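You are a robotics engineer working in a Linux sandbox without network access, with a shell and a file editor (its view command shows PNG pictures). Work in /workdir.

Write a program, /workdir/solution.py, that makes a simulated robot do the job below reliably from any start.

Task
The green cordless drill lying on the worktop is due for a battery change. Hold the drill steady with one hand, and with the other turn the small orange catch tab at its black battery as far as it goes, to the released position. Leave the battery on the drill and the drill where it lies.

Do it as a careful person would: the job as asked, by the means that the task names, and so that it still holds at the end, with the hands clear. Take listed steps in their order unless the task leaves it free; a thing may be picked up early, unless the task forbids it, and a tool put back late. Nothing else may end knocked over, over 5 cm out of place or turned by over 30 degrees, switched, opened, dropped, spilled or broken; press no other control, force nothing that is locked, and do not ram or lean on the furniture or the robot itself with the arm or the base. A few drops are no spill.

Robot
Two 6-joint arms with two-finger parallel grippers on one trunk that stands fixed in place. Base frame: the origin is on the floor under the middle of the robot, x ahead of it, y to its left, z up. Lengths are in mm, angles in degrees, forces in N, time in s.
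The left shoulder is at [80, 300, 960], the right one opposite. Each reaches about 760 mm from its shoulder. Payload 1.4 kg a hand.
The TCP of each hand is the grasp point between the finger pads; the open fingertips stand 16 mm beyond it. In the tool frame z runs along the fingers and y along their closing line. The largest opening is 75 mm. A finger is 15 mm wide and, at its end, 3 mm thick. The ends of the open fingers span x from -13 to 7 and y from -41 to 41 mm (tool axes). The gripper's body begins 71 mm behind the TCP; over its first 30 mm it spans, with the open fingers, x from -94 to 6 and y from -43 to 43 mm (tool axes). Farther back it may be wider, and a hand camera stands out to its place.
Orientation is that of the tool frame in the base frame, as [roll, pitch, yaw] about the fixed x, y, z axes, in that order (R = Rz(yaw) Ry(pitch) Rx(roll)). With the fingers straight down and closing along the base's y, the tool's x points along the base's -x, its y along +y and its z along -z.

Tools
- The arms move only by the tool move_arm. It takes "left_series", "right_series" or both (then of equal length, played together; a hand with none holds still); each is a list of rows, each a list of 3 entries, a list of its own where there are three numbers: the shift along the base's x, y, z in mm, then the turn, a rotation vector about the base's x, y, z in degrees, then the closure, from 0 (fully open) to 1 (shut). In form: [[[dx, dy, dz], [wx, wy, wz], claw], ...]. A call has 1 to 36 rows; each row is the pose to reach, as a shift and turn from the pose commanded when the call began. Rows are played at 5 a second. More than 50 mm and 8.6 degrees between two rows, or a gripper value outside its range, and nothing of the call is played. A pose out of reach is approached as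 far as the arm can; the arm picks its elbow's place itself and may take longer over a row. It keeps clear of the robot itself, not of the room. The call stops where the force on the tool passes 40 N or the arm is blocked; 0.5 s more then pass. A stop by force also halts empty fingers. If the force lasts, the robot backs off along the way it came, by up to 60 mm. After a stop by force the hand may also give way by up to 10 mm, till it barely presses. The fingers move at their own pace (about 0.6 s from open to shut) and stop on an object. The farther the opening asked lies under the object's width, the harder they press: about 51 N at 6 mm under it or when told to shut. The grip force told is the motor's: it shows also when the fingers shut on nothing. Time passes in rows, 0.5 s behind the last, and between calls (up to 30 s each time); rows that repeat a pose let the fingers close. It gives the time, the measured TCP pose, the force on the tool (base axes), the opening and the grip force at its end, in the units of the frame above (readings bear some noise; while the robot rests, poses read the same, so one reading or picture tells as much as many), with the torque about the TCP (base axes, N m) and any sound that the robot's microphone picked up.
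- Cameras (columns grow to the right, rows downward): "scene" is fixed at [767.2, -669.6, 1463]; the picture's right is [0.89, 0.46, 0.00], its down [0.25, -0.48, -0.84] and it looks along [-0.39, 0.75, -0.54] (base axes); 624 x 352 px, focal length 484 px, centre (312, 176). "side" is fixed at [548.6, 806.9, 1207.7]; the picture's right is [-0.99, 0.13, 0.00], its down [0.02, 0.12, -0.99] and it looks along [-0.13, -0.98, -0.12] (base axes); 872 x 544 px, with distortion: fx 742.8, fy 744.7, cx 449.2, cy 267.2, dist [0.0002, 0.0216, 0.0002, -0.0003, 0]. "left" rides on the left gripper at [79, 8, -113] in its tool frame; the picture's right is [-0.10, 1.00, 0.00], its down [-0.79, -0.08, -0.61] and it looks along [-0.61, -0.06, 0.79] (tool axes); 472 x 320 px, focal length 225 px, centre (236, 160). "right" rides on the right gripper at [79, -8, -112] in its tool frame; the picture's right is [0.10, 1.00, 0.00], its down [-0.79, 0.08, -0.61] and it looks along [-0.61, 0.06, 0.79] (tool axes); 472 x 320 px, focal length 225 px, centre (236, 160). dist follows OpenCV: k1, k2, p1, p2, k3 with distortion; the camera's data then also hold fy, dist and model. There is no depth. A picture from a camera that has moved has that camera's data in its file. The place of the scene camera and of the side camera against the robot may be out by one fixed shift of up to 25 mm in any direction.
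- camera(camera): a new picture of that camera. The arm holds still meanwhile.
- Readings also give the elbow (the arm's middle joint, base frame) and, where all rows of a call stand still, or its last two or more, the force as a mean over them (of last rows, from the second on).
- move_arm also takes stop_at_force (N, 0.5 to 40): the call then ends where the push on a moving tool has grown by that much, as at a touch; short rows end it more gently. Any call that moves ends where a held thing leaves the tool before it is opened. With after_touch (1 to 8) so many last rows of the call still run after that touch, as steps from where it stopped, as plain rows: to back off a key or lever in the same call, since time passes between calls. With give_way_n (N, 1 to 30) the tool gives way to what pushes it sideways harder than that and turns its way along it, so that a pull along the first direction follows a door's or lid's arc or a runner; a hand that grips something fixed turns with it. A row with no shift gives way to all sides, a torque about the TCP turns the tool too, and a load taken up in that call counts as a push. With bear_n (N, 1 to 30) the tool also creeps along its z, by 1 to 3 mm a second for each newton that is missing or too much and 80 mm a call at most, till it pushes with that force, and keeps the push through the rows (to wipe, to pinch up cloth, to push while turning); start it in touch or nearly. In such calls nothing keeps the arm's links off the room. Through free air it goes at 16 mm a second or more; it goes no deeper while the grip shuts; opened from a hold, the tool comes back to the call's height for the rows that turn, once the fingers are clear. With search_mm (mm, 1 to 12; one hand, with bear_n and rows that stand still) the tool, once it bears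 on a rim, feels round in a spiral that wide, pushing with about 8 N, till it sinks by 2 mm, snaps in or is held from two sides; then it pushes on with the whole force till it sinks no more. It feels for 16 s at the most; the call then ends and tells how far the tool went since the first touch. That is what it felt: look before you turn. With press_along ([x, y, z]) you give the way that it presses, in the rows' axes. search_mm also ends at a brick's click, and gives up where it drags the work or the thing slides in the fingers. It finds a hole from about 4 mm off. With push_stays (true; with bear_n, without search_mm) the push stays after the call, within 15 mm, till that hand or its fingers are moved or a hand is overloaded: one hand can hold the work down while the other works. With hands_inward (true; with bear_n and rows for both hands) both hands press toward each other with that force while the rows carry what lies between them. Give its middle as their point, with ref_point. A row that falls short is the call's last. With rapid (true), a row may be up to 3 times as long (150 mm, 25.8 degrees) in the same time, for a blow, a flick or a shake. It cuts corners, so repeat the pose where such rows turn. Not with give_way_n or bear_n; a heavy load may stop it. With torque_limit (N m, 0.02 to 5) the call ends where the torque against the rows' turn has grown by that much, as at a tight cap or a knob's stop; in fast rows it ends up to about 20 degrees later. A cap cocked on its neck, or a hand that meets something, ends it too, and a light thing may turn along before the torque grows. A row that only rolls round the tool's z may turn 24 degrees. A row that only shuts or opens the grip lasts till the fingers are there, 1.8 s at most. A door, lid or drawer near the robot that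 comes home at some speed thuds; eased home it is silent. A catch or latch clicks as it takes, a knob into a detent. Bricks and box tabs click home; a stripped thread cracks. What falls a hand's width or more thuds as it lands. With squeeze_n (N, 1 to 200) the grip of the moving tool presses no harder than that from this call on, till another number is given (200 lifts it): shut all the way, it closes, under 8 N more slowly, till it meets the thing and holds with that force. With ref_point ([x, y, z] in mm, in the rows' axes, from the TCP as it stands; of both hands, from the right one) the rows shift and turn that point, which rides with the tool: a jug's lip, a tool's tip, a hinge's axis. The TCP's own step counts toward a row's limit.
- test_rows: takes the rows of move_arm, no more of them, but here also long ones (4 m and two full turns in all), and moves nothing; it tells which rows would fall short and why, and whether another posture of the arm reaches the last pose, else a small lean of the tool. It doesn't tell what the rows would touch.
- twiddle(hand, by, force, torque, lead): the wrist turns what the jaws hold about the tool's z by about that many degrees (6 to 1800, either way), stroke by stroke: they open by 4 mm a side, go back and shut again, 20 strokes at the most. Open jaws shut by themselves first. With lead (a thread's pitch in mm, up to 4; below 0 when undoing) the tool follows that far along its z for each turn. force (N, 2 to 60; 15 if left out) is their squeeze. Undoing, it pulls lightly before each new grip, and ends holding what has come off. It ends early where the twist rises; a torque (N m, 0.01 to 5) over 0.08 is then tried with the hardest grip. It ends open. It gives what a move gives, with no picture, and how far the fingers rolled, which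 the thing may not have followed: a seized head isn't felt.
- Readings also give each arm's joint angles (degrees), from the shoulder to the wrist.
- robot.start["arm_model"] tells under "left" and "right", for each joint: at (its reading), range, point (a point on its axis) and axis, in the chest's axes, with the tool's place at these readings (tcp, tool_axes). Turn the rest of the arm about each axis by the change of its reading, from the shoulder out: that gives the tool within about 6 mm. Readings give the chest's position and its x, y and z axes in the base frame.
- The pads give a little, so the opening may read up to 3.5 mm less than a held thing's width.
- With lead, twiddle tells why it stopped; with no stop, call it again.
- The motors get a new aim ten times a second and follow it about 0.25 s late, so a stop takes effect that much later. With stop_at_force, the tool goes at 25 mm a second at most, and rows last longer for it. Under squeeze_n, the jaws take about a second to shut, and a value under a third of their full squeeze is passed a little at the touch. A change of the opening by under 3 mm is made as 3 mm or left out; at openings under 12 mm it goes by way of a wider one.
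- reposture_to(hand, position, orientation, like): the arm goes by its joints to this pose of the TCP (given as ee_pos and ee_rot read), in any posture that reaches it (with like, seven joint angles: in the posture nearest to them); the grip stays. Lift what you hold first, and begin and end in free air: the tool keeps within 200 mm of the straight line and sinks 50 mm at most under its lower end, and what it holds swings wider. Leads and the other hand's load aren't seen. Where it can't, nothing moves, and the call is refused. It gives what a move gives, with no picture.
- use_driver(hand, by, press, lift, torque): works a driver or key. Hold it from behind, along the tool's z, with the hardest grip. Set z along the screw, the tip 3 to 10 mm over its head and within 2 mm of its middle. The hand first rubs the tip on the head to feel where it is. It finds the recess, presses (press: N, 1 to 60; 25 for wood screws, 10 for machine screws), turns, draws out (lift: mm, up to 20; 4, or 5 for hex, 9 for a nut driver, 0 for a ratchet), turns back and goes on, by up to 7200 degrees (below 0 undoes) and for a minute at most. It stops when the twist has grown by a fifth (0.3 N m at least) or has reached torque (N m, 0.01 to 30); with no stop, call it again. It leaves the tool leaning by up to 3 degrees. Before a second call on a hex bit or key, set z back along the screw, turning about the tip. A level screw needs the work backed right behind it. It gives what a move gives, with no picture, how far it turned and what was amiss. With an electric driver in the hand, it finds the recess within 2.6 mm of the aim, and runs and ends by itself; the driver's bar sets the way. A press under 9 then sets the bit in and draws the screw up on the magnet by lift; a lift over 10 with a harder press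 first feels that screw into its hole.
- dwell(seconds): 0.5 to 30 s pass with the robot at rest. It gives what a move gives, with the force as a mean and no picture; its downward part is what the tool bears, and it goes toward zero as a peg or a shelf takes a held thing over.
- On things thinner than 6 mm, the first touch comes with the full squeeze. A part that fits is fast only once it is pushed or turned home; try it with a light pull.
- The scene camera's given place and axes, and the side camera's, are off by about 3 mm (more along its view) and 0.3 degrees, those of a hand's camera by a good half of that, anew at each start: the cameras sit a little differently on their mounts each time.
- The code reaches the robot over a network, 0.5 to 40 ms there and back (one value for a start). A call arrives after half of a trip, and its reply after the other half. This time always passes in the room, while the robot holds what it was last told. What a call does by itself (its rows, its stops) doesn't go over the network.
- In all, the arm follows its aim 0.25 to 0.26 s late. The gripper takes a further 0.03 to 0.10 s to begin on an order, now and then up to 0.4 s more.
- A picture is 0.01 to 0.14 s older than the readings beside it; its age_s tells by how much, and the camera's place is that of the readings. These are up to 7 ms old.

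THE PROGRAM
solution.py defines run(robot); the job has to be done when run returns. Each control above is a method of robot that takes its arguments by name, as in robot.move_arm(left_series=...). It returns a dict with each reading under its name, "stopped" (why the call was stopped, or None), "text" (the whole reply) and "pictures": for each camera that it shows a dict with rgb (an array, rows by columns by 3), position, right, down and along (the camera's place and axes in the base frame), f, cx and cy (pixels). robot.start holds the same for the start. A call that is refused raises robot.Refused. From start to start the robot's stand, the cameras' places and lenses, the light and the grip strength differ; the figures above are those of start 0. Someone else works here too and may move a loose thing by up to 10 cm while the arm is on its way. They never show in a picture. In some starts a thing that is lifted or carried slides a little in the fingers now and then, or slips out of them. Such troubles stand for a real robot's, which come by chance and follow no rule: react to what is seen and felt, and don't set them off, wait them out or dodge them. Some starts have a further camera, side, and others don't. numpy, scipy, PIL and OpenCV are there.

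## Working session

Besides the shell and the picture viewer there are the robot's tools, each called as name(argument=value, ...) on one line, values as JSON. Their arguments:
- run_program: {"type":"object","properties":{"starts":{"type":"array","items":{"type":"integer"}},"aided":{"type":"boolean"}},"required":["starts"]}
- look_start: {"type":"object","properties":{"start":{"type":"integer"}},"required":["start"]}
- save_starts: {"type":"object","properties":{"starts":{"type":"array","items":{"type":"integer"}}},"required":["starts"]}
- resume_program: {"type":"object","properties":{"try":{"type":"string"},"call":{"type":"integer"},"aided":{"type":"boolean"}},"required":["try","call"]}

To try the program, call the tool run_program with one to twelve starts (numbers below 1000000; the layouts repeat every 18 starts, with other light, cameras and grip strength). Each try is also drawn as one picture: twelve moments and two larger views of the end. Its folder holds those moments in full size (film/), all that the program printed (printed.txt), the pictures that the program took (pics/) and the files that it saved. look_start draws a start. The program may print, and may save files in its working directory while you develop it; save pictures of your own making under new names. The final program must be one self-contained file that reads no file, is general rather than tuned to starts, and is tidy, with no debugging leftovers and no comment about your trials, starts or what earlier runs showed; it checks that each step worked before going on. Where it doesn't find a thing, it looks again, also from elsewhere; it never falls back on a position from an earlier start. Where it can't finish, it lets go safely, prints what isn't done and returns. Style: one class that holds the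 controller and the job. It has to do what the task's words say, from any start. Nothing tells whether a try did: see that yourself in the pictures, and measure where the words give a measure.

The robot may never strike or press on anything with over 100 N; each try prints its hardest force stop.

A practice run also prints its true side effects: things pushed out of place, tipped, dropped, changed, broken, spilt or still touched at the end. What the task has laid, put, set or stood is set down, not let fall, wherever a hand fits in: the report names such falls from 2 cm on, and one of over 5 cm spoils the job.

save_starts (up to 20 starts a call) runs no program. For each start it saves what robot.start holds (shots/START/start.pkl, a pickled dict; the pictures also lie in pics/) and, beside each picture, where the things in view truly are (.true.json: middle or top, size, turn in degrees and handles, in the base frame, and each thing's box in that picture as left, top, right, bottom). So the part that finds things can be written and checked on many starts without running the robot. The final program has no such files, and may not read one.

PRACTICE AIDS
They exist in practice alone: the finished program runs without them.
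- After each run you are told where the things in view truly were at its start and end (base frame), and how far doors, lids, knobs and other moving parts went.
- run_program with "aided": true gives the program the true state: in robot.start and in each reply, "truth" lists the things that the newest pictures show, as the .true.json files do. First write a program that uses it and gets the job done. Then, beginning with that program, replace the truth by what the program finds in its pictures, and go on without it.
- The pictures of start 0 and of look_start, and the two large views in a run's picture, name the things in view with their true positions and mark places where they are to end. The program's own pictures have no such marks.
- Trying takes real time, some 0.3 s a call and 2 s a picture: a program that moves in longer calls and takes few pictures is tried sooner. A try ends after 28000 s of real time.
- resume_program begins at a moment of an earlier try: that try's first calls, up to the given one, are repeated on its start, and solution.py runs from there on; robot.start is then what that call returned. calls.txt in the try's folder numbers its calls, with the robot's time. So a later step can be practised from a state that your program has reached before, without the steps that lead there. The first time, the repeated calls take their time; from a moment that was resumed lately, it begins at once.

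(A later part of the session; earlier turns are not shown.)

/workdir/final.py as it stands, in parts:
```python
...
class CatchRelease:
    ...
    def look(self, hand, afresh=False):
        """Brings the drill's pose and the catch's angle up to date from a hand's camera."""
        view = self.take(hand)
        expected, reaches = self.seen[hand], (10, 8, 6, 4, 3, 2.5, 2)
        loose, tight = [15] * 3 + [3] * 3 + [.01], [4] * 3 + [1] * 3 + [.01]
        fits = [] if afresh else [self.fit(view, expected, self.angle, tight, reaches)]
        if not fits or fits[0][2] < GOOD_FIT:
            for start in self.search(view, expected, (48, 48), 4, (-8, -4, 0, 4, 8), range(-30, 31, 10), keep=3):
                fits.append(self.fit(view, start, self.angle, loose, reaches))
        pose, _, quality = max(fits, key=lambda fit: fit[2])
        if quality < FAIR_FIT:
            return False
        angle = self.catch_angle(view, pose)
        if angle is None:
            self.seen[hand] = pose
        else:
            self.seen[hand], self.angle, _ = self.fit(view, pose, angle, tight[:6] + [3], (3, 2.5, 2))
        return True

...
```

```bash
cd /workdir && sed -i 's/loose, tight = \[15\] \* 3 + \[3\] \* 3 + \[.01\], \[4\] \* 3 + \[1\] \* 3 + \[.01\]/loose, tight = [15] * 3 + [3] * 3 + [5], [4] * 3 + [1] * 3 + [5]/; s/angle, tight\[:6\] + \[3\], (3/angle, tight, (3/' final.py && grep -n "loose, tight\|angle, tight" final.py; cat > brief.py <<'E'
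import sys,re
for d in sys.argv[1:]:
    print('==',d)
    for l in open(d+'/log.txt'):
        l=l.rstrip()
        if l.startswith('LOOK'): l=re.sub(r'\[[-\d. ]+\] \[[-\d. ]+\] phi','phi',l).replace('.0,',',').replace('.0]',']')
        else: l=re.sub(r' \| other.*\] ',' ',l)
        print(re.sub(r' +',' ',l)[:150])
E
```

```text
413:        loose, tight = [15] * 3 + [3] * 3 + [5], [4] * 3 + [1] * 3 + [5]
414:        fits = [] if afresh else [self.fit(view, expected, self.angle, tight, reaches)]
425:            self.seen[hand], self.angle, _ = self.fit(view, pose, angle, tight, (3, 2.5, 2))
```

run_program(starts=[7,3], aided=true)

```text
start 7: the program ran to its end; ended at 93 s after 94 calls; force stops 0; side effects: none; picture: runs/008_start7/film.png
truly, at the start (base frame, mm): cordless drill middle [507.0, -109.0, 948.0], turned 177.0 degrees; cordless drill battery catch middle [498.0, 6.0, 948.0], turned to 0.0 degrees (shut 0.0, open 60.0); spanner middle [395.0, -512.0, 924.0], turned -96.0 degrees; audio jack middle [528.0, 198.0, 926.0], turned -70.0 degrees; boring bit middle [562.0, 326.0, 931.0], turned -90.0 degrees; safety goggles middle [510.0, -591.0, 957.0], turned -90.0 degrees; boring bit middle [590.0, 326.0, 933.0], turned -90.0 degrees; clear bit tray middle [590.0, 312.0, 940.0], turned -90.0 degrees; hex key middle [385.0, -178.0, 922.0], turned -80.0 degrees; boring bit middle [618.0, 326.0, 934.0], turned -90.0 degrees; glue gun power switch middle [558.0, -359.0, 982.0], turned to -7.0 degrees (shut -7.0, open 7.0); drill battery middle [456.0, -16.0, 948.0], turned -156.0 degrees; glue gun middle [598.0, -391.0, 948.0], turned 34.0 degrees; cordless drill direction slider middle [535.0, -194.0, 948.0], slid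 to 0.0 (shut 0.0, open 14.0); drill press chuck guard middle [582.0, 535.0, 1236.0], turned to 0.0 degrees (shut 0.0, open 85.0); moisture meter middle [509.0, -772.0, 933.0], turned 8.0 degrees
truly, at the end (base frame, mm): cordless drill middle [510.0, -118.0, 948.0], turned -179.0 degrees; cordless drill battery catch middle [544.0, -12.0, 948.0], turned to 60.0 degrees (shut 0.0, open 60.0); hex key middle [385.0, -178.0, 922.0], turned -80.0 degrees; glue gun power switch middle [558.0, -359.0, 982.0], turned to -7.0 degrees (shut -7.0, open 7.0); spanner middle [395.0, -512.0, 924.0], turned -96.0 degrees; cordless drill direction slider middle [531.0, -204.0, 948.0], slid to 0.0 (shut 0.0, open 14.0); audio jack middle [528.0, 198.0, 926.0], turned -70.0 degrees; boring bit middle [562.0, 326.0, 931.0], turned -90.0 degrees; cordless drill trigger middle [522.0, -126.0, 948.0], slid to -0.0 (shut 0.0, open 8.0); glue gun middle [598.0, -391.0, 948.0], turned 34.0 degrees; boring bit middle [590.0, 326.0, 933.0], turned -90.0 degrees; clear bit tray middle [590.0, 312.0, 940.0], turned -90.0 degrees; drill battery middle [466.0, -21.0, 948.0], turned -149.0 degrees; boring bit middle [618.0, 326.0, 934.0], turned -90.0 degrees; safety goggles middle [510.0, -591.0, 957.0], turned -90.0 degrees; drill press chuck guard middle [582.0, 535.0, 1236.0], turned to 0.0 degrees (shut 0.0, open 85.0)
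truly, parts that move: cordless drill battery catch turns from 0 (shut) to 60 (open) degrees: 0 at the start, 0 to 60 on the way, 60 at the end; glue gun power switch turns from -7 (shut) to 7 (open) degrees: -7 at the start, -7 to -7 on the way, -7 at the end; cordless drill direction slider slides from 0 (shut) to 14 (open) mm: 0 at the start, 0 to 0 on the way, 0 at the end; drill press chuck guard turns from 0 (shut) to 85 (open) degrees: 0 at the start, 0 to 0 on the way, 0 at the end; drill press chuck turns from 0 (shut) to 360 (open) degrees: 0 at the start, 0 to 0 on the way, 0 at the end; cordless drill trigger slides from 0 (shut) to 8 (open) mm: -0 at the start, -0 to -0 on the way, -0 at the end; cordless drill chuck turns from 0 (shut) to 360 (open) degrees: -0 at the start, -0.1 to -0 on the way, -0.1 at the end
Done: the catch is at its released stop, and the hands are clear.

start 3: the program ran to its end; ended at 89 s after 81 calls; force stops 0; side effects: none; picture: runs/008_start3/film.png
truly, at the start (base frame, mm): cordless drill middle [557.0, -109.0, 948.0], turned 177.0 degrees; cordless drill battery catch middle [548.0, 6.0, 948.0], turned to 0.0 degrees (shut 0.0, open 60.0); hex key middle [435.0, -178.0, 922.0], turned -80.0 degrees; spanner middle [445.0, -512.0, 924.0], turned -96.0 degrees; audio jack middle [578.0, 198.0, 926.0], turned -70.0 degrees; boring bit middle [612.0, 326.0, 931.0], turned -90.0 degrees; glue gun power switch middle [608.0, -359.0, 982.0], turned to -7.0 degrees (shut -7.0, open 7.0); cordless drill trigger middle [569.0, -117.0, 948.0], slid to -0.0 (shut 0.0, open 8.0); clear bit tray middle [640.0, 312.0, 940.0], turned -90.0 degrees; boring bit middle [640.0, 326.0, 933.0], turned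 -90.0 degrees; glue gun middle [648.0, -391.0, 948.0], turned 34.0 degrees; drill battery middle [506.0, -16.0, 948.0], turned -156.0 degrees; boring bit middle [668.0, 326.0, 934.0], turned -90.0 degrees; safety goggles middle [560.0, -591.0, 957.0], turned -90.0 degrees; cordless drill chuck middle [669.0, -128.0, 948.0], turned to -0.0 degrees (shut 0.0, open 360.0)
truly, at the end (base frame, mm): cordless drill middle [552.0, -121.0, 948.0], turned -178.0 degrees; cordless drill battery catch middle [588.0, -16.0, 948.0], turned to 59.9 degrees (shut 0.0, open 60.0); hex key middle [435.0, -178.0, 922.0], turned -80.0 degrees; spanner middle [445.0, -512.0, 924.0], turned -96.0 degrees; glue gun power switch middle [608.0, -359.0, 982.0], turned to -7.0 degrees (shut -7.0, open 7.0); audio jack middle [578.0, 198.0, 926.0], turned -70.0 degrees; cordless drill trigger middle [563.0, -129.0, 948.0], slid to -0.0 (shut 0.0, open 8.0); boring bit middle [612.0, 326.0, 931.0], turned -90.0 degrees; glue gun middle [648.0, -391.0, 948.0], turned 34.0 degrees; boring bit middle [640.0, 326.0, 933.0], turned -90.0 degrees; clear bit tray middle [640.0, 312.0, 940.0], turned -90.0 degrees; drill battery middle [510.0, -23.0, 948.0], turned -145.0 degrees; safety goggles middle [560.0, -591.0, 957.0], turned -90.0 degrees; boring bit middle [668.0, 326.0, 934.0], turned -90.0 degrees; drill press chuck guard middle [632.0, 535.0, 1236.0], turned to 0.0 degrees (shut 0.0, open 85.0); cordless drill chuck middle [661.0, -151.0, 948.0], turned to 0.1 degrees (shut 0.0, open 360.0)
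truly, parts that move: cordless drill battery catch turns from 0 (shut) to 60 (open) degrees: 0 at the start, 0 to 60 on the way, 59.9 at the end; glue gun power switch turns from -7 (shut) to 7 (open) degrees: -7 at the start, -7 to -7 on the way, -7 at the end; cordless drill trigger slides from 0 (shut) to 8 (open) mm: -0 at the start, -0 to -0 on the way, -0 at the end; cordless drill chuck turns from 0 (shut) to 360 (open) degrees: -0 at the start, -0 to 0.1 on the way, 0.1 at the end; drill press chuck guard turns from 0 (shut) to 85 (open) degrees: 0 at the start, 0 to 0 on the way, 0 at the end
Done: the catch is at its released stop, and the hands are clear.
```

```bash
cd /workdir && cat final.py
```

```text
"""Turn the battery catch of a cordless drill to its released position.

The right hand grips the drill's handle and holds it down on the worktop. The left hand pinches the
catch's tab and carries it round its pivot to the stop. The drill is found by fitting a model of its
shape to the pictures, and each hand is guided by its own camera, so that the arm's errors drop out.

Drill frame: origin on the catch's pivot, half way through the drill; x toward the chuck, y toward
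the battery's base, z up. Lengths are in mm, angles in degrees. A pose is a pair (rotation, place).
"""
import itertools

import cv2
import numpy as np
from scipy.spatial import ConvexHull
from scipy.spatial.transform import Rotation

HANDS = ("left", "right")
JOINTS = [0, 1, 3, 4, 5, 6]                  # the six that move, of the seven that are read
FINGERS_DOWN = np.diag([-1.0, 1.0, -1.0])
FULL_OPENING = 75.0

# The drill, in its own frame.
MIDDLE = np.array([-30.0, -55.0, 0.0])
HANDLE = np.array([-57.0, -45.0, 0.0])       # where it is held, well away from the trigger
TAB = np.array([9.0, 51.5, 1.0])             # where the shut catch is pinched
HALF_THICKNESS = 28.0
CATCH_TRAVEL = 60.0                          # clockwise from above
RELEASED = 54.0                              # a catch at its stop is seen at this angle or more

# The work.
GRIP_N = 28.0
HOLD_DOWN_N = 15.0
PINCH_N = 15.0
PINCH_OPENING = 36.0
HANDLE_WIDTHS = (36.0, 64.0)
TAB_WIDTHS = (14.0, 25.0)
STAND_OFF = {"right": 110.0, "left": 80.0}

# Surfaces, and how they differ from the worktop in log(red/green), log(green/blue), log(brightness).
WOOD, GREEN, BLACK, ORANGE, ROBOT = range(5)
SHADES = np.array([[0, 0, 0], [-1.1, -.2, -.9], [-.2, -.35, -1.4], [.5, .65, 0], [-.2, -.35, -1.1]])
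SHADE_WEIGHTS = np.array([1.6, .6, .7], "f4")
FAIR_FIT, GOOD_FIT = .55, .7                 # share of the model's outline that meets the picture's edges


def turn(x=0.0, y=0.0, z=0.0):
    """Rotation matrix of a rotation vector."""
    return Rotation.from_rotvec(np.radians([x, y, z])).as_matrix()


def turn_between(start, end):
    """Rotation vector that takes one orientation to another."""
    return np.degrees(Rotation.from_matrix(end @ start.T).as_rotvec())


def levelled(rotation):
    """The part of a rotation that is about the vertical."""
    return turn(z=np.degrees(np.arctan2(rotation[1, 0] - rotation[0, 1], rotation[0, 0] + rotation[1, 1])))


class CatchRelease:
    def __init__(self, robot):
        self.robot = robot
        self.now = dict(robot.start)
        self.fixed_cameras = [name for name in ("scene", "side") if name in robot.start["pictures"]]
        self.aim = {hand: self.pose(hand) for hand in HANDS}
        self.opening = {hand: FULL_OPENING for hand in HANDS}
        self.model = self.drill_model()
        self.drill = None                    # pose in the base frame, good to a few centimetres
        self.seen = {}                       # pose as each hand's camera and readings have it
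        self.angle = 0.0                     # of the catch
        self.style = {}                      # how each hand is turned for its grip
        self.at_drill = set()                # hands that have come closer than their stand-off

    # ------------------------------------------------------------------ the job

    def run(self):
        try:
            trouble = self.work()
        except self.robot.Refused as refusal:
            trouble = f"the robot refused a move ({refusal})"
        try:
            self.let_go("left")
            self.let_go("right")
            self.park()
        except self.robot.Refused as refusal:
            print(f"Not done: the hands may not be clear, a move was refused ({refusal}).")
        if trouble:
            print(f"Not done: the catch is not known to be released, because {trouble}.")
        else:
            print("Done: the catch is at its released stop, and the hands are clear.")

    def work(self):
        """Returns None once the catch is released, else what stood in the way."""
        trouble = None
        for _ in range(5):
            if trouble:
                print(f"Starting again, because {trouble}.")
            self.park()
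            trouble = self.find_drill() or self.hold_drill() or self.release_catch()
            self.let_go("left")
            self.let_go("right")
            trouble = trouble or self.check_catch()
            if not trouble:
                break
        return trouble

    def find_drill(self):
        """Looks with the fixed cameras, and failing that with the hands' from above the worktop."""
        for camera in self.fixed_cameras:
            if self.survey(camera):
                return None
        for hand in HANDS:
            side = 1 if hand == "left" else -1
            for y in (150, 0, 300):
                above = turn(z=-side * 15) @ turn(y=-55) @ FINGERS_DOWN, self.chest() + [480, side * y, 230]
                if self.travel(hand, above, self.joints(hand)) and self.survey(hand):
                    self.park()
                    return None
            self.park()
        return "the drill was not found"

    def hold_drill(self):
        trouble = self.approach("right", self.drill, (50, 0))
        if trouble:
            return trouble
        self.set_opening("right", 0, squeeze_n=GRIP_N)
        if not HANDLE_WIDTHS[0] < self.now["right_grip_width"] < HANDLE_WIDTHS[1]:
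            return "the right hand did not close on the handle"
        self.hold_down()
        if not self.look("right") or np.linalg.norm(self.miss("right", 0)) > 14:
            return "the drill does not sit in the right hand as it should"
        return None

    def hold_down(self):
        """Sinks the right hand's aim till it presses the drill on the worktop."""
        rotation, place = self.aim["right"]
        unloaded = self.now["right_wrist_force"][2]
        for depth in range(8, 29, 4):
            if not self.move("right", [(rotation, place - [0, 0, depth])] * 3):
                break
            if self.now["right_wrist_force"][2] - unloaded > HOLD_DOWN_N:
                break

    def release_catch(self):
        rotation, place = self.seen["right"]
        trouble = None
        for _ in range(3):
            trouble = self.approach("left", (levelled(rotation), place), (50, 24, 0))
            if trouble:
                return trouble
            self.set_opening("left", 0, squeeze_n=PINCH_N)
            trouble = self.turn_catch()
            self.let_go("left")
            if not trouble:
                break
            print(f"Taking the tab again, because {trouble}.")
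        return trouble

    def turn_catch(self):
        """Draws the pinched tab along its arc. The arm is soft, so the pull is set by how far the
        aim leads the hand; the lead grows while the catch resists, till it moves or is at its stop."""
        start = self.seen["left"][1]
        lead, trouble = 13.0, "the catch did not come to its stop"
        for _ in range(30):
            if not TAB_WIDTHS[0] < self.now["left_grip_width"] < TAB_WIDTHS[1]:
                return "the tab is not between the fingers"
            if not HANDLE_WIDTHS[0] < self.now["right_grip_width"] < HANDLE_WIDTHS[1]:
                trouble = "the right hand lost the handle"
                break
            before = self.angle
            self.pull(lead)
            if not self.look("left"):
                trouble = "the left camera lost the drill"
                break
            if np.linalg.norm((self.seen["left"][1] - start)[:2]) > 20:
                trouble = "the drill came along with the tab"
                break
            if self.angle - before > 2:
                lead = max(13.0, lead - 3)
            elif self.angle > RELEASED and lead > 13:
                trouble = None
                break
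            elif lead >= 27:
                break
            else:
                lead += 3
        return trouble

    def pull(self, lead):
        ahead = levelled(self.seen["left"][0]) @ turn(z=-self.angle - 7) @ np.cross(TAB, [0, 0, 1])
        rotation, place = self.goal("left", 0)
        place = place + lead * ahead / np.linalg.norm(ahead)
        place[2] = self.aim["left"][1][2]
        self.move_to("left", (turn(z=-2) @ rotation, place), step=4)

    def check_catch(self):
        """Looks from above, once both hands have let go."""
        if not (self.look("right") or self.look("left")):
            return "the drill was not seen after letting go"
        return None if self.angle > RELEASED else f"the catch stands at {self.angle:.0f} degrees"

    def let_go(self, hand):
        """Takes the load off the hand, opens it and draws it back the way it came."""
        if hand not in self.at_drill:
            return
        self.move_to(hand, (self.aim[hand][0], self.pose(hand)[1]), step=5)
        self.set_opening(hand, PINCH_OPENING + 2 if hand == "left" else FULL_OPENING)
        rotation, place = self.pose(hand)
        first = rotation, place - 30 * rotation[:, 2] + [0, 0, 6]
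        self.move_to(hand, first, step=8)
        self.move_to(hand, self.goal(hand, STAND_OFF[hand]))
        self.at_drill.discard(hand)

    def park(self):
        """Brings the hands up and back, out of the cameras' way."""
        for hand in HANDS:
            side = 1 if hand == "left" else -1
            rest = turn(y=-25) @ FINGERS_DOWN, self.chest() + [290, side * 300, 150]
            if np.linalg.norm(self.pose(hand)[1] - rest[1]) > 40:
                self.travel(hand, rest, [0, 0, 110, 45, 90, 0])

    # ------------------------------------------------------------------ bringing a hand to the drill

    @staticmethod
    def hold_pose(style, back):
        """The right hand astride the handle, drawn back along its fingers, in the drill's frame."""
        lean, side = style

        def facing(degrees):
            return turn(z=5) @ turn(y=-degrees) @ turn(x=side) @ FINGERS_DOWN @ turn(z=-90)
        return facing(lean + back / 10), HANDLE - (7 + back) * facing(lean)[:, 2]

    @staticmethod
    def pinch_pose(heading, back, angle):
        """The left hand with a finger above and below the tab, drawn back and up, in the drill's frame."""
        rotation = turn(z=heading - angle / 5) @ turn(y=-65) @ FINGERS_DOWN @ turn(z=-90)
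        aside = max(0, back - 25) * np.array([-.4, 0, .8])
        return rotation, turn(z=-angle) @ TAB - (5 + back) * rotation[:, 2] + aside

    def goal(self, hand, back, style=None, angle=None):
        style = self.style[hand] if style is None else style
        angle = self.angle if angle is None else angle
        local = self.hold_pose(style, back) if hand == "right" else self.pinch_pose(style, back, angle)
        rotation, place = self.seen[hand]
        return rotation @ local[0], place + rotation @ local[1]

    def miss(self, hand, back):
        return self.goal(hand, back)[1] - self.pose(hand)[1]

    @staticmethod
    def working_joints(hand):
        return [20, 30, 70, 60, 90, -90] if hand == "right" else [30, 30, 90, 0, 90, 90]

    def choose_style(self, hand):
        """Takes the first way of turning the hand that the arm reaches throughout with room to spare."""
        if hand == "right":
            styles = list(itertools.product(range(15, 45, 5), (5, -5)))
            stages = [(back, 0) for back in (STAND_OFF[hand], 50, 0)]
        else:
            styles = [-65, -60, -70, -55, -75, -50]
            stages = list(itertools.product((STAND_OFF[hand], 0), (0, CATCH_TRAVEL)))
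        room = [min(8, *(self.reach(hand, self.goal(hand, back, style, angle), self.working_joints(hand))[1]
                         for back, angle in stages)) for style in styles]
        self.style[hand] = styles[int(np.argmax(room))]
        return max(room) > 1

    def approach(self, hand, guess, stages):
        """Goes to the stand-off and then in by stages, looking at the drill anew after each move."""
        stand_off = STAND_OFF[hand]
        self.opening[hand] = PINCH_OPENING if hand == "left" else FULL_OPENING
        self.seen[hand] = guess
        for _ in range(4):
            if not self.choose_style(hand) or not self.travel(hand, self.goal(hand, stand_off),
                                                              self.working_joints(hand)):
                return f"the {hand} hand cannot reach the drill"
            if not self.look(hand, afresh=True):
                return f"the {hand} camera did not see the drill"
            if np.linalg.norm(self.miss(hand, stand_off)) < 30 and self.choose_style(hand):
                break
        else:
            return "the drill does not stay in its place"
        self.at_drill.add(hand)
        for back in stages + (0, 0, 0):
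            self.settle(hand, back)
            if not self.look(hand):
                return f"the {hand} camera lost the drill"
            miss = np.linalg.norm(self.miss(hand, back))
            if miss > 14:
                return f"the {hand} hand and the drill are not where they should be"
            if back == 0 and miss < 3:
                return None
        return None if miss < 5 else f"the {hand} hand did not get to its place"

    def settle(self, hand, back):
        """Moves the aim till the readings are at the goal: friction leaves the hand short of its aim."""
        rotation, place = self.goal(hand, back)
        for _ in range(4):
            miss = self.miss(hand, back)
            if np.linalg.norm(miss) < (1.5 if back < 30 else 4):
                return
            lead = np.clip(self.aim[hand][1] - self.pose(hand)[1], -14, 14)
            lead[(lead * miss < 0) & (np.abs(miss) > 1)] = 0
            if not self.move_to(hand, (rotation, place + lead), step=10, stop_at_force=25):
                return

    # ------------------------------------------------------------------ moving

    def chest(self):
        return np.array(self.now["chest position"], float)

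    def pose(self, hand):
        rotation = Rotation.from_euler("xyz", self.now[hand + "_ee_rot"], degrees=True).as_matrix()
        return rotation, np.array(self.now[hand + "_ee_pos"], float)

    def joints(self, hand):
        return np.array(self.now[hand + "_joint angles"], float)[JOINTS]

    def move(self, hand, path, **options):
        """Plays a list of poses. Returns whether it ran to its end."""
        closure = 1 - self.opening[hand] / FULL_OPENING
        for first in range(0, len(path), 36):
            part = path[first:first + 36]
            rotation, place = self.aim[hand]
            rows = [[(p - place).tolist(), turn_between(rotation, r).tolist(), closure] for r, p in part]
            self.now.update(self.robot.move_arm(**{hand + "_series": rows}, **options))
            self.aim[hand] = part[-1]
            if self.now["stopped"]:
                self.aim[hand] = self.pose(hand)
                return False
        return True

    def move_to(self, hand, pose, step=20, **options):
< truncated lines 335-470 >
...epth = local[:, 2:]
            by_shift = view["focal"] / depth * np.c_[normals, -(normals * local[:, :2] / depth).sum(1)]
            by_shift = by_shift @ view["axes"].T
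            by_turn = np.radians(np.cross(points - place, by_shift))
            jacobian = np.c_[by_shift, by_turn, -(by_turn @ rotation[:, 2]) * outline["on_catch"]]
            drift = np.r_[place - pose[1], turn_between(pose[0], rotation), angle - first_angle]
            step = np.zeros(7)
            for k in range(6):
                scale = max(1.5, reach * .8 * .75 ** k)
                trust = weights / (1 + ((offsets - jacobian @ step) / scale) ** 2) ** 2 / 2.25
                step = np.linalg.solve(jacobian.T @ (jacobian * trust[:, None]) + prior,
                                       jacobian.T @ (trust * offsets) - prior @ drift)
            place, rotation, angle = place + step[:3], turn(*step[3:6]) @ rotation, angle + step[6]
        fitting = (weights > .3) & (np.abs(offsets - jacobian @ step) < 1.2)
        return (rotation, place), angle, fitting[~outline["on_catch"]].mean()

    def outline(self, view, parts, only_catch=False):
        """Points on the visible borders between unlike surfaces, with their normals in the picture."""
        points, normals, owners = [np.zeros((0, 3))], [np.zeros((0, 2))], [np.zeros(0, int)]
        for index, part in enumerate(parts):
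            corners = self.in_front(view, part["corners"])
            if len(corners) < 4 or (only_catch and not part["on_catch"]):
                continue
            pixels, depth = self.project(view, corners)
            a = cv2.convexHull(pixels.astype("f4"), returnPoints=False)[:, 0]
            b = np.roll(a, -1)
            sides = pixels[b] - pixels[a]
            lengths = np.linalg.norm(sides, axis=1) + 1e-9
            ends = np.r_[0, np.cumsum(lengths)]
            marks = np.arange(.5, ends[-1], 1.5 if part["on_catch"] else 3)
            k = np.searchsorted(ends, marks) - 1
            share = (marks - ends[k]) / lengths[k]
            share = share * depth[a[k]] / (share * depth[a[k]] + (1 - share) * depth[b[k]])
            points.append(corners[a[k]] + (corners[b[k]] - corners[a[k]]) * share[:, None])
            normals.append(np.c_[sides[k, 1], -sides[k, 0]] / lengths[k, None])
            owners.append(np.full(len(k), index))
        points, normals, owners = map(np.concatenate, (points, normals, owners))
        pixels, depth = self.project(view, points)
        keep = ((pixels > 4) & (pixels < np.array(view["rgb"].shape[1::-1]) - 5)).all(1)
        points, normals, owners, pixels, depth = (a[keep] for a in (points, normals, owners, pixels, depth))

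        def beside(things, offset):
            rays = np.c_[(pixels + offset * normals - view["centre"]) / view["focal"], np.ones(len(pixels))]
            return self.cast(things, view["eye"], rays @ view["axes"].T)
        things = parts + view["hands"]
        surfaces = np.array([thing["surface"] for thing in things] + [WOOD])
        behind, distance = beside(things, .5)
        inner, outer = surfaces[owners], surfaces[behind]
        keep = (beside(things, -.3)[0] == owners) & (inner != outer) & (distance > depth - 3)
        keep &= (surfaces[beside(things, 2)[0]] == outer) & (surfaces[beside(things, -1.5)[0]] == inner)
        keep &= (outer != ROBOT) | (inner == ORANGE)
        keep &= (beside(view["hands"], -4)[1] > depth) & (beside(view["hands"], 4)[1] > depth)
        on_catch = np.array([part["on_catch"] for part in parts])[owners]
        return dict(points=points[keep], normals=normals[keep], on_catch=on_catch[keep],
                    contrast=(SHADES[inner] - SHADES[outer])[keep])

    def edges(self, view, outline, reach):
        """For each outline point, how far along its normal the expected change of colour lies, and
        how clear it is."""
        pixels, _ = self.project(view, outline["points"])
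        normals = outline["normals"]

        def profile(image, offsets):
            line = pixels[:, None] + offsets[..., None] * normals[:, None]
            across = (normals[:, ::-1] * [-1, 1])[:, None]
            return sum(cv2.remap(image, (line + k * across).astype("f4"), None, cv2.INTER_LINEAR,
                                 borderMode=cv2.BORDER_REPLICATE) for k in (-1, 0, 1)) / 3
        count = int(2 * reach) + 5
        marks = np.arange(-count, count + 1) / 2
        shades = profile(view["shades"], marks)
        shades = (shades[:, :-2] + shades[:, 1:-1] + shades[:, 2:]) / 3
        change, marks = shades[:, :-6] - shades[:, 6:], marks[4:-4]
        size = np.linalg.norm(outline["contrast"], axis=1)[:, None]
        expected = (outline["contrast"] / size)[:, None]
        along = (change * expected).sum(2)
        score = (along - .5 * np.linalg.norm(change - along[..., None] * expected, axis=2)) / size
        peaks = np.pad((score[:, 1:-1] >= score[:, :-2]) & (score[:, 1:-1] >= score[:, 2:]), ((0, 0), (1, 1)))
        best = np.argmax(np.where(peaks, np.minimum(score, .7) * np.exp(-.5 * (marks / reach) ** 2), -1), 1)
        offsets, clear = marks[best], (score * peaks)[np.arange(len(best)), best]
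        window = np.arange(-5, 6) / 2
        for _ in range(2):
            rgb = profile(view["rgb"], offsets[:, None] + window)
            slope = np.einsum("ntc,nc->nt", rgb[:, :-1] - rgb[:, 1:], rgb[:, 2] - rgb[:, -3])
            slope = np.maximum(slope, 0) ** 2 * np.hanning(12)[1:-1] + 1e-9
            offsets = offsets + slope @ (window[1:] - .25) / slope.sum(1)
        return offsets, np.clip((clear - .1) / .25, 0, 1)

    def search(self, view, pose, span, step, yaws, lifts, keep):
        """The poses on a grid round 'pose' at which the model's colours best match the picture's."""
        height, width = view["rgb"].shape[:2]
        grid = np.stack(np.meshgrid(np.arange(0, width, 4), np.arange(0, height, 4)), -1)
        rays = np.c_[(grid.reshape(-1, 2) + 1.5 - view["centre"]) / view["focal"], np.ones(grid.size // 2)]
        hidden = self.cast(view["hands"], view["eye"], rays @ view["axes"].T)[0] >= 0
        hidden = cv2.dilate(hidden.reshape(grid.shape[:2]).astype("u1"), np.ones((3, 3)))
        free = 1 - hidden.repeat(4, 0).repeat(4, 1)[:height, :width, None]
        image = np.pad(np.dstack([view["shades"] * SHADE_WEIGHTS * free, free]), ((1, 1), (1, 1), (0, 0)))
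        steps = [np.arange(-(s // step), s // step + 1) * step for s in span]
        middle, found = pose[1] + pose[0] @ MIDDLE, []
        for yaw in yaws:
            rotation = turn(z=yaw) @ pose[0]
            place = middle - rotation @ MIDDLE
            points, shades = self.swatch(view, (rotation, place))
            shifts = np.array(list(itertools.product(*steps, lifts)), float)
            for count, kept in ((48, 400), (200, 40), (len(points), 1)):
                scores = np.concatenate([self.match(view, image, points[:count], shades[:count], shifts[k:k + 4000])
                                         for k in range(0, len(shifts), 4000)])
                shifts = shifts[np.argsort(-scores)[:kept]]
            found.append((scores.max(), (rotation, place + shifts[0])))
        return [pose for _, pose in sorted(found, key=lambda entry: -entry[0])[:keep]]

    def swatch(self, view, pose):
        """Points in random order on the drill and on the worktop next to it, with their shades."""
        parts, eye = self.drill_parts(pose, self.angle), view["eye"]
        corners = np.vstack([part["corners"] for part in parts]) - eye
        ahead = corners.mean(0) / np.linalg.norm(corners.mean(0))
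        right = np.cross(ahead, [0, 0, 1])
        right /= np.linalg.norm(right)
        axes = np.array([right, np.cross(ahead, right), ahead])
        local = corners @ axes.T
        flat = local[:, :2] / np.maximum(local[:, 2:], 30)
        step = np.sqrt(np.ptp(flat, axis=0).prod()) / 44
        grid = np.stack(np.meshgrid(*[np.arange(a.min() - 4 * step, a.max() + 4 * step, step) for a in flat.T]), -1)
        rays = np.c_[grid.reshape(-1, 2), np.ones(grid.size // 2)] @ axes
        hit, distance = self.cast(parts, eye, rays)
        to_worktop = np.minimum((pose[1][2] - HALF_THICKNESS - eye[2]) / np.minimum(rays[:, 2], -1e-3), 2000)
        distance = np.where(hit >= 0, distance, to_worktop)
        near = cv2.dilate((hit >= 0).reshape(grid.shape[:2]).astype("u1"), np.ones((7, 7)))
        chosen = np.random.default_rng(0).permutation(np.flatnonzero(near))
        surfaces = np.array([part["surface"] for part in parts] + [WOOD])[hit[chosen]]
        return eye + rays[chosen] * distance[chosen, None], SHADES[surfaces] * SHADE_WEIGHTS

    def match(self, view, image, points, shades, shifts):
        """Correlation of the shifted swatch with the picture, marked down where little of it shows."""
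        pixels = self.project(view, points + shifts[:, None])[0] + 1.5
        column, row = np.clip(pixels, 0, np.array(image.shape[1::-1]) - 1).astype(int).transpose(2, 0, 1)
        samples = image[row, column]
        seen, free = samples[..., :3], samples[..., 3]
        count, seen_sum, shade_sum = free.sum(1) + 1e-6, seen.sum(1), free @ shades
        both = np.einsum("pnc,nc->p", seen, shades) - (seen_sum * shade_sum).sum(1) / count
        seen_spread = np.einsum("pnc,pnc->p", seen, seen) - (seen_sum ** 2).sum(1) / count + .05 * count
        shade_spread = free @ (shades ** 2).sum(1) - (shade_sum ** 2).sum(1) / count + .02 * count
        return both / np.sqrt(seen_spread * shade_spread) * np.sqrt(np.minimum(1, 2 * count / len(points)))

    @staticmethod
    def project(view, points):
        local = (points - view["eye"]) @ view["axes"]
        return view["centre"] + view["focal"] * local[..., :2] / np.maximum(local[..., 2:], 1), local[..., 2]

    @staticmethod
    def in_front(view, corners, nearest=12):
        """The corners of a convex part, cut off just in front of the camera."""
        depth = (corners - view["eye"]) @ view["axes"][:, 2] - nearest
        front = depth > 0
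        share = depth[front, None] / (depth[front, None] - depth[~front])
        cuts = corners[front, None] + share[..., None] * (corners[~front] - corners[front, None])
        return np.vstack([corners[front], cuts.reshape(-1, 3)])

    @staticmethod
    def cast(parts, eye, rays):
        """For each ray, the first part that it hits (-1 for none) and how far along the ray."""
        hit, nearest = np.full(len(rays), -1), np.full(len(rays), np.inf)
        lengths = np.linalg.norm(rays, axis=1)
        for index, part in enumerate(parts):
            middle = part["corners"].mean(0)
            radius = np.linalg.norm(part["corners"] - middle, axis=1).max()
            middle = middle - eye
            close = np.flatnonzero(middle @ middle - (rays @ middle / lengths) ** 2 < radius ** 2)
            slope = rays[close] @ part["normals"].T
            slope[np.abs(slope) < 1e-9] = 1e-9
            along = (part["offsets"] - part["normals"] @ eye) / slope
            enter, leave = np.where(slope < 0, along, 0).max(1), np.where(slope > 0, along, np.inf).min(1)
            first = (enter < leave) & (enter < nearest[close])
            hit[close[first]], nearest[close[first]] = index, enter[first]
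        return hit, nearest

    # ------------------------------------------------------------------ shapes, as sets of convex parts

    @staticmethod
    def solid(surface, corners, on_catch=False):
        hull = ConvexHull(np.array(corners, float))
        planes = np.unique(np.round(hull.equations, 5), axis=0)
        return dict(surface=surface, on_catch=on_catch, corners=hull.points[hull.vertices],
                    normals=planes[:, :3], offsets=-planes[:, 3])

    @staticmethod
    def placed(parts, pose):
        rotation, place = pose
        return [{**part, "corners": part["corners"] @ rotation.T + place, "normals": part["normals"] @ rotation.T,
                 "offsets": part["offsets"] + part["normals"] @ rotation.T @ place} for part in parts]

    def drill_parts(self, pose, angle):
        body, catch = self.model
        return self.placed(body, pose) + self.placed(catch, (pose[0] @ turn(z=-angle), pose[1]))

    def drill_model(self):
        """The parts of the drill's body, and those of its catch."""
        ball = np.array([turn(z=a) @ turn(y=b)[:, 0] for a in range(0, 360, 30) for b in range(-90, 91, 30)])

        def slab(outline, half, rounding=0.0, height=0.0):
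            corners = np.array([(x, y, height + z) for x, y in outline for z in (-half, half)])
            return (corners[:, None] + rounding * ball).reshape(-1, 3)

        def box(x0, x1, y0, y1):
            return list(itertools.product((x0, x1), (y0, y1)))

        def barrel(*profile):
            return [(x, -132 + r * np.cos(a), r * np.sin(a)) for x, r in profile for a in np.arange(24) * np.pi / 12]
        foot = [(-83.7, 6.4), (-11.6, 6.4), (-11.6, 2.7), (-37.9, -10.3), (-81.6, -10.3)]
        body = {
            "battery": (BLACK, slab(box(-80.1, -11.4, 15.5, 43.3), 20.3, 7.7)),
            "label": (GREEN, slab(box(-75, -17.3, 30.6, 39), .5, height=28.2)),
            "foot": (GREEN, slab(foot, 25.6, 2.5)),
            "handle": (GREEN, slab([(-67.9, -15), (-42.7, -15), (-36, -110), (-57.9, -110)], 11.4, 6)),
            "rubber back": (BLACK, slab([(-77.7, -17), (-74.3, -17), (-65.6, -103)], 12, 6)),
            "rear cap": (BLACK, barrel((-108.2, 17.7), (-101.7, 26.5), (-91.5, 29.4))),
            "housing": (GREEN, barrel((-91.5, 29.4), (-15, 28.8), (10, 27.5), (25.1, 22.2))),
            "clutch ring": (BLACK, barrel((25.1, 24.8), (47.3, 24.6))),
            "chuck": (BLACK, barrel((47.3, 17.4), (85.5, 17.4))),
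            "trigger": (ORANGE, slab(box(-24, -17.1, -96.2, -76.9), 4.8, 3)),
            "hinge": (BLACK, slab(box(-8, 2.9, -3.5, 3.5), 1.5, height=12.2))}
        catch = {
            "lever": slab(box(-1.7, 1.7, 0, 52), 8.7),
            "hook and tab": slab([(-12.2, 52.8), (-12.2, 56.1), (13.1, 56.1), (13.1, 51.1)], 8.5)}
        return ([self.solid(*part) for part in body.values()],
                [self.solid(ORANGE, corners, True) for corners in catch.values()])

    def hand_model(self, opening):
        """Fingers, gripper and wrist in the tool's frame, for telling what they hide."""
        sections = [(15, -4, 3), (-10, -27, 6.5), (-35, -52, 17), (-50, -75, 24), (-55, -92, 24), (-71, -92, 24)]
        shapes = [[(x, side * (opening / 2 + y), z) for z, edge, thickness in sections[a:b]
                   for x in (edge, 6.5) for y in (0, thickness)]
                  for side in (-1, 1) for a, b in ((0, 2), (1, 4), (3, 6))]
        shapes.append(list(itertools.product((-94, 7), (-45, 45), (-90, -60))))
        shapes.append([(-44 + 32 * np.cos(a), 32 * np.sin(a), z)
                       for a in np.arange(8) * np.pi / 4 for z in (-90, -200)])
        return [self.solid(ROBOT, corners) for corners in shapes]


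def run(robot):
    CatchRelease(robot).run()
```

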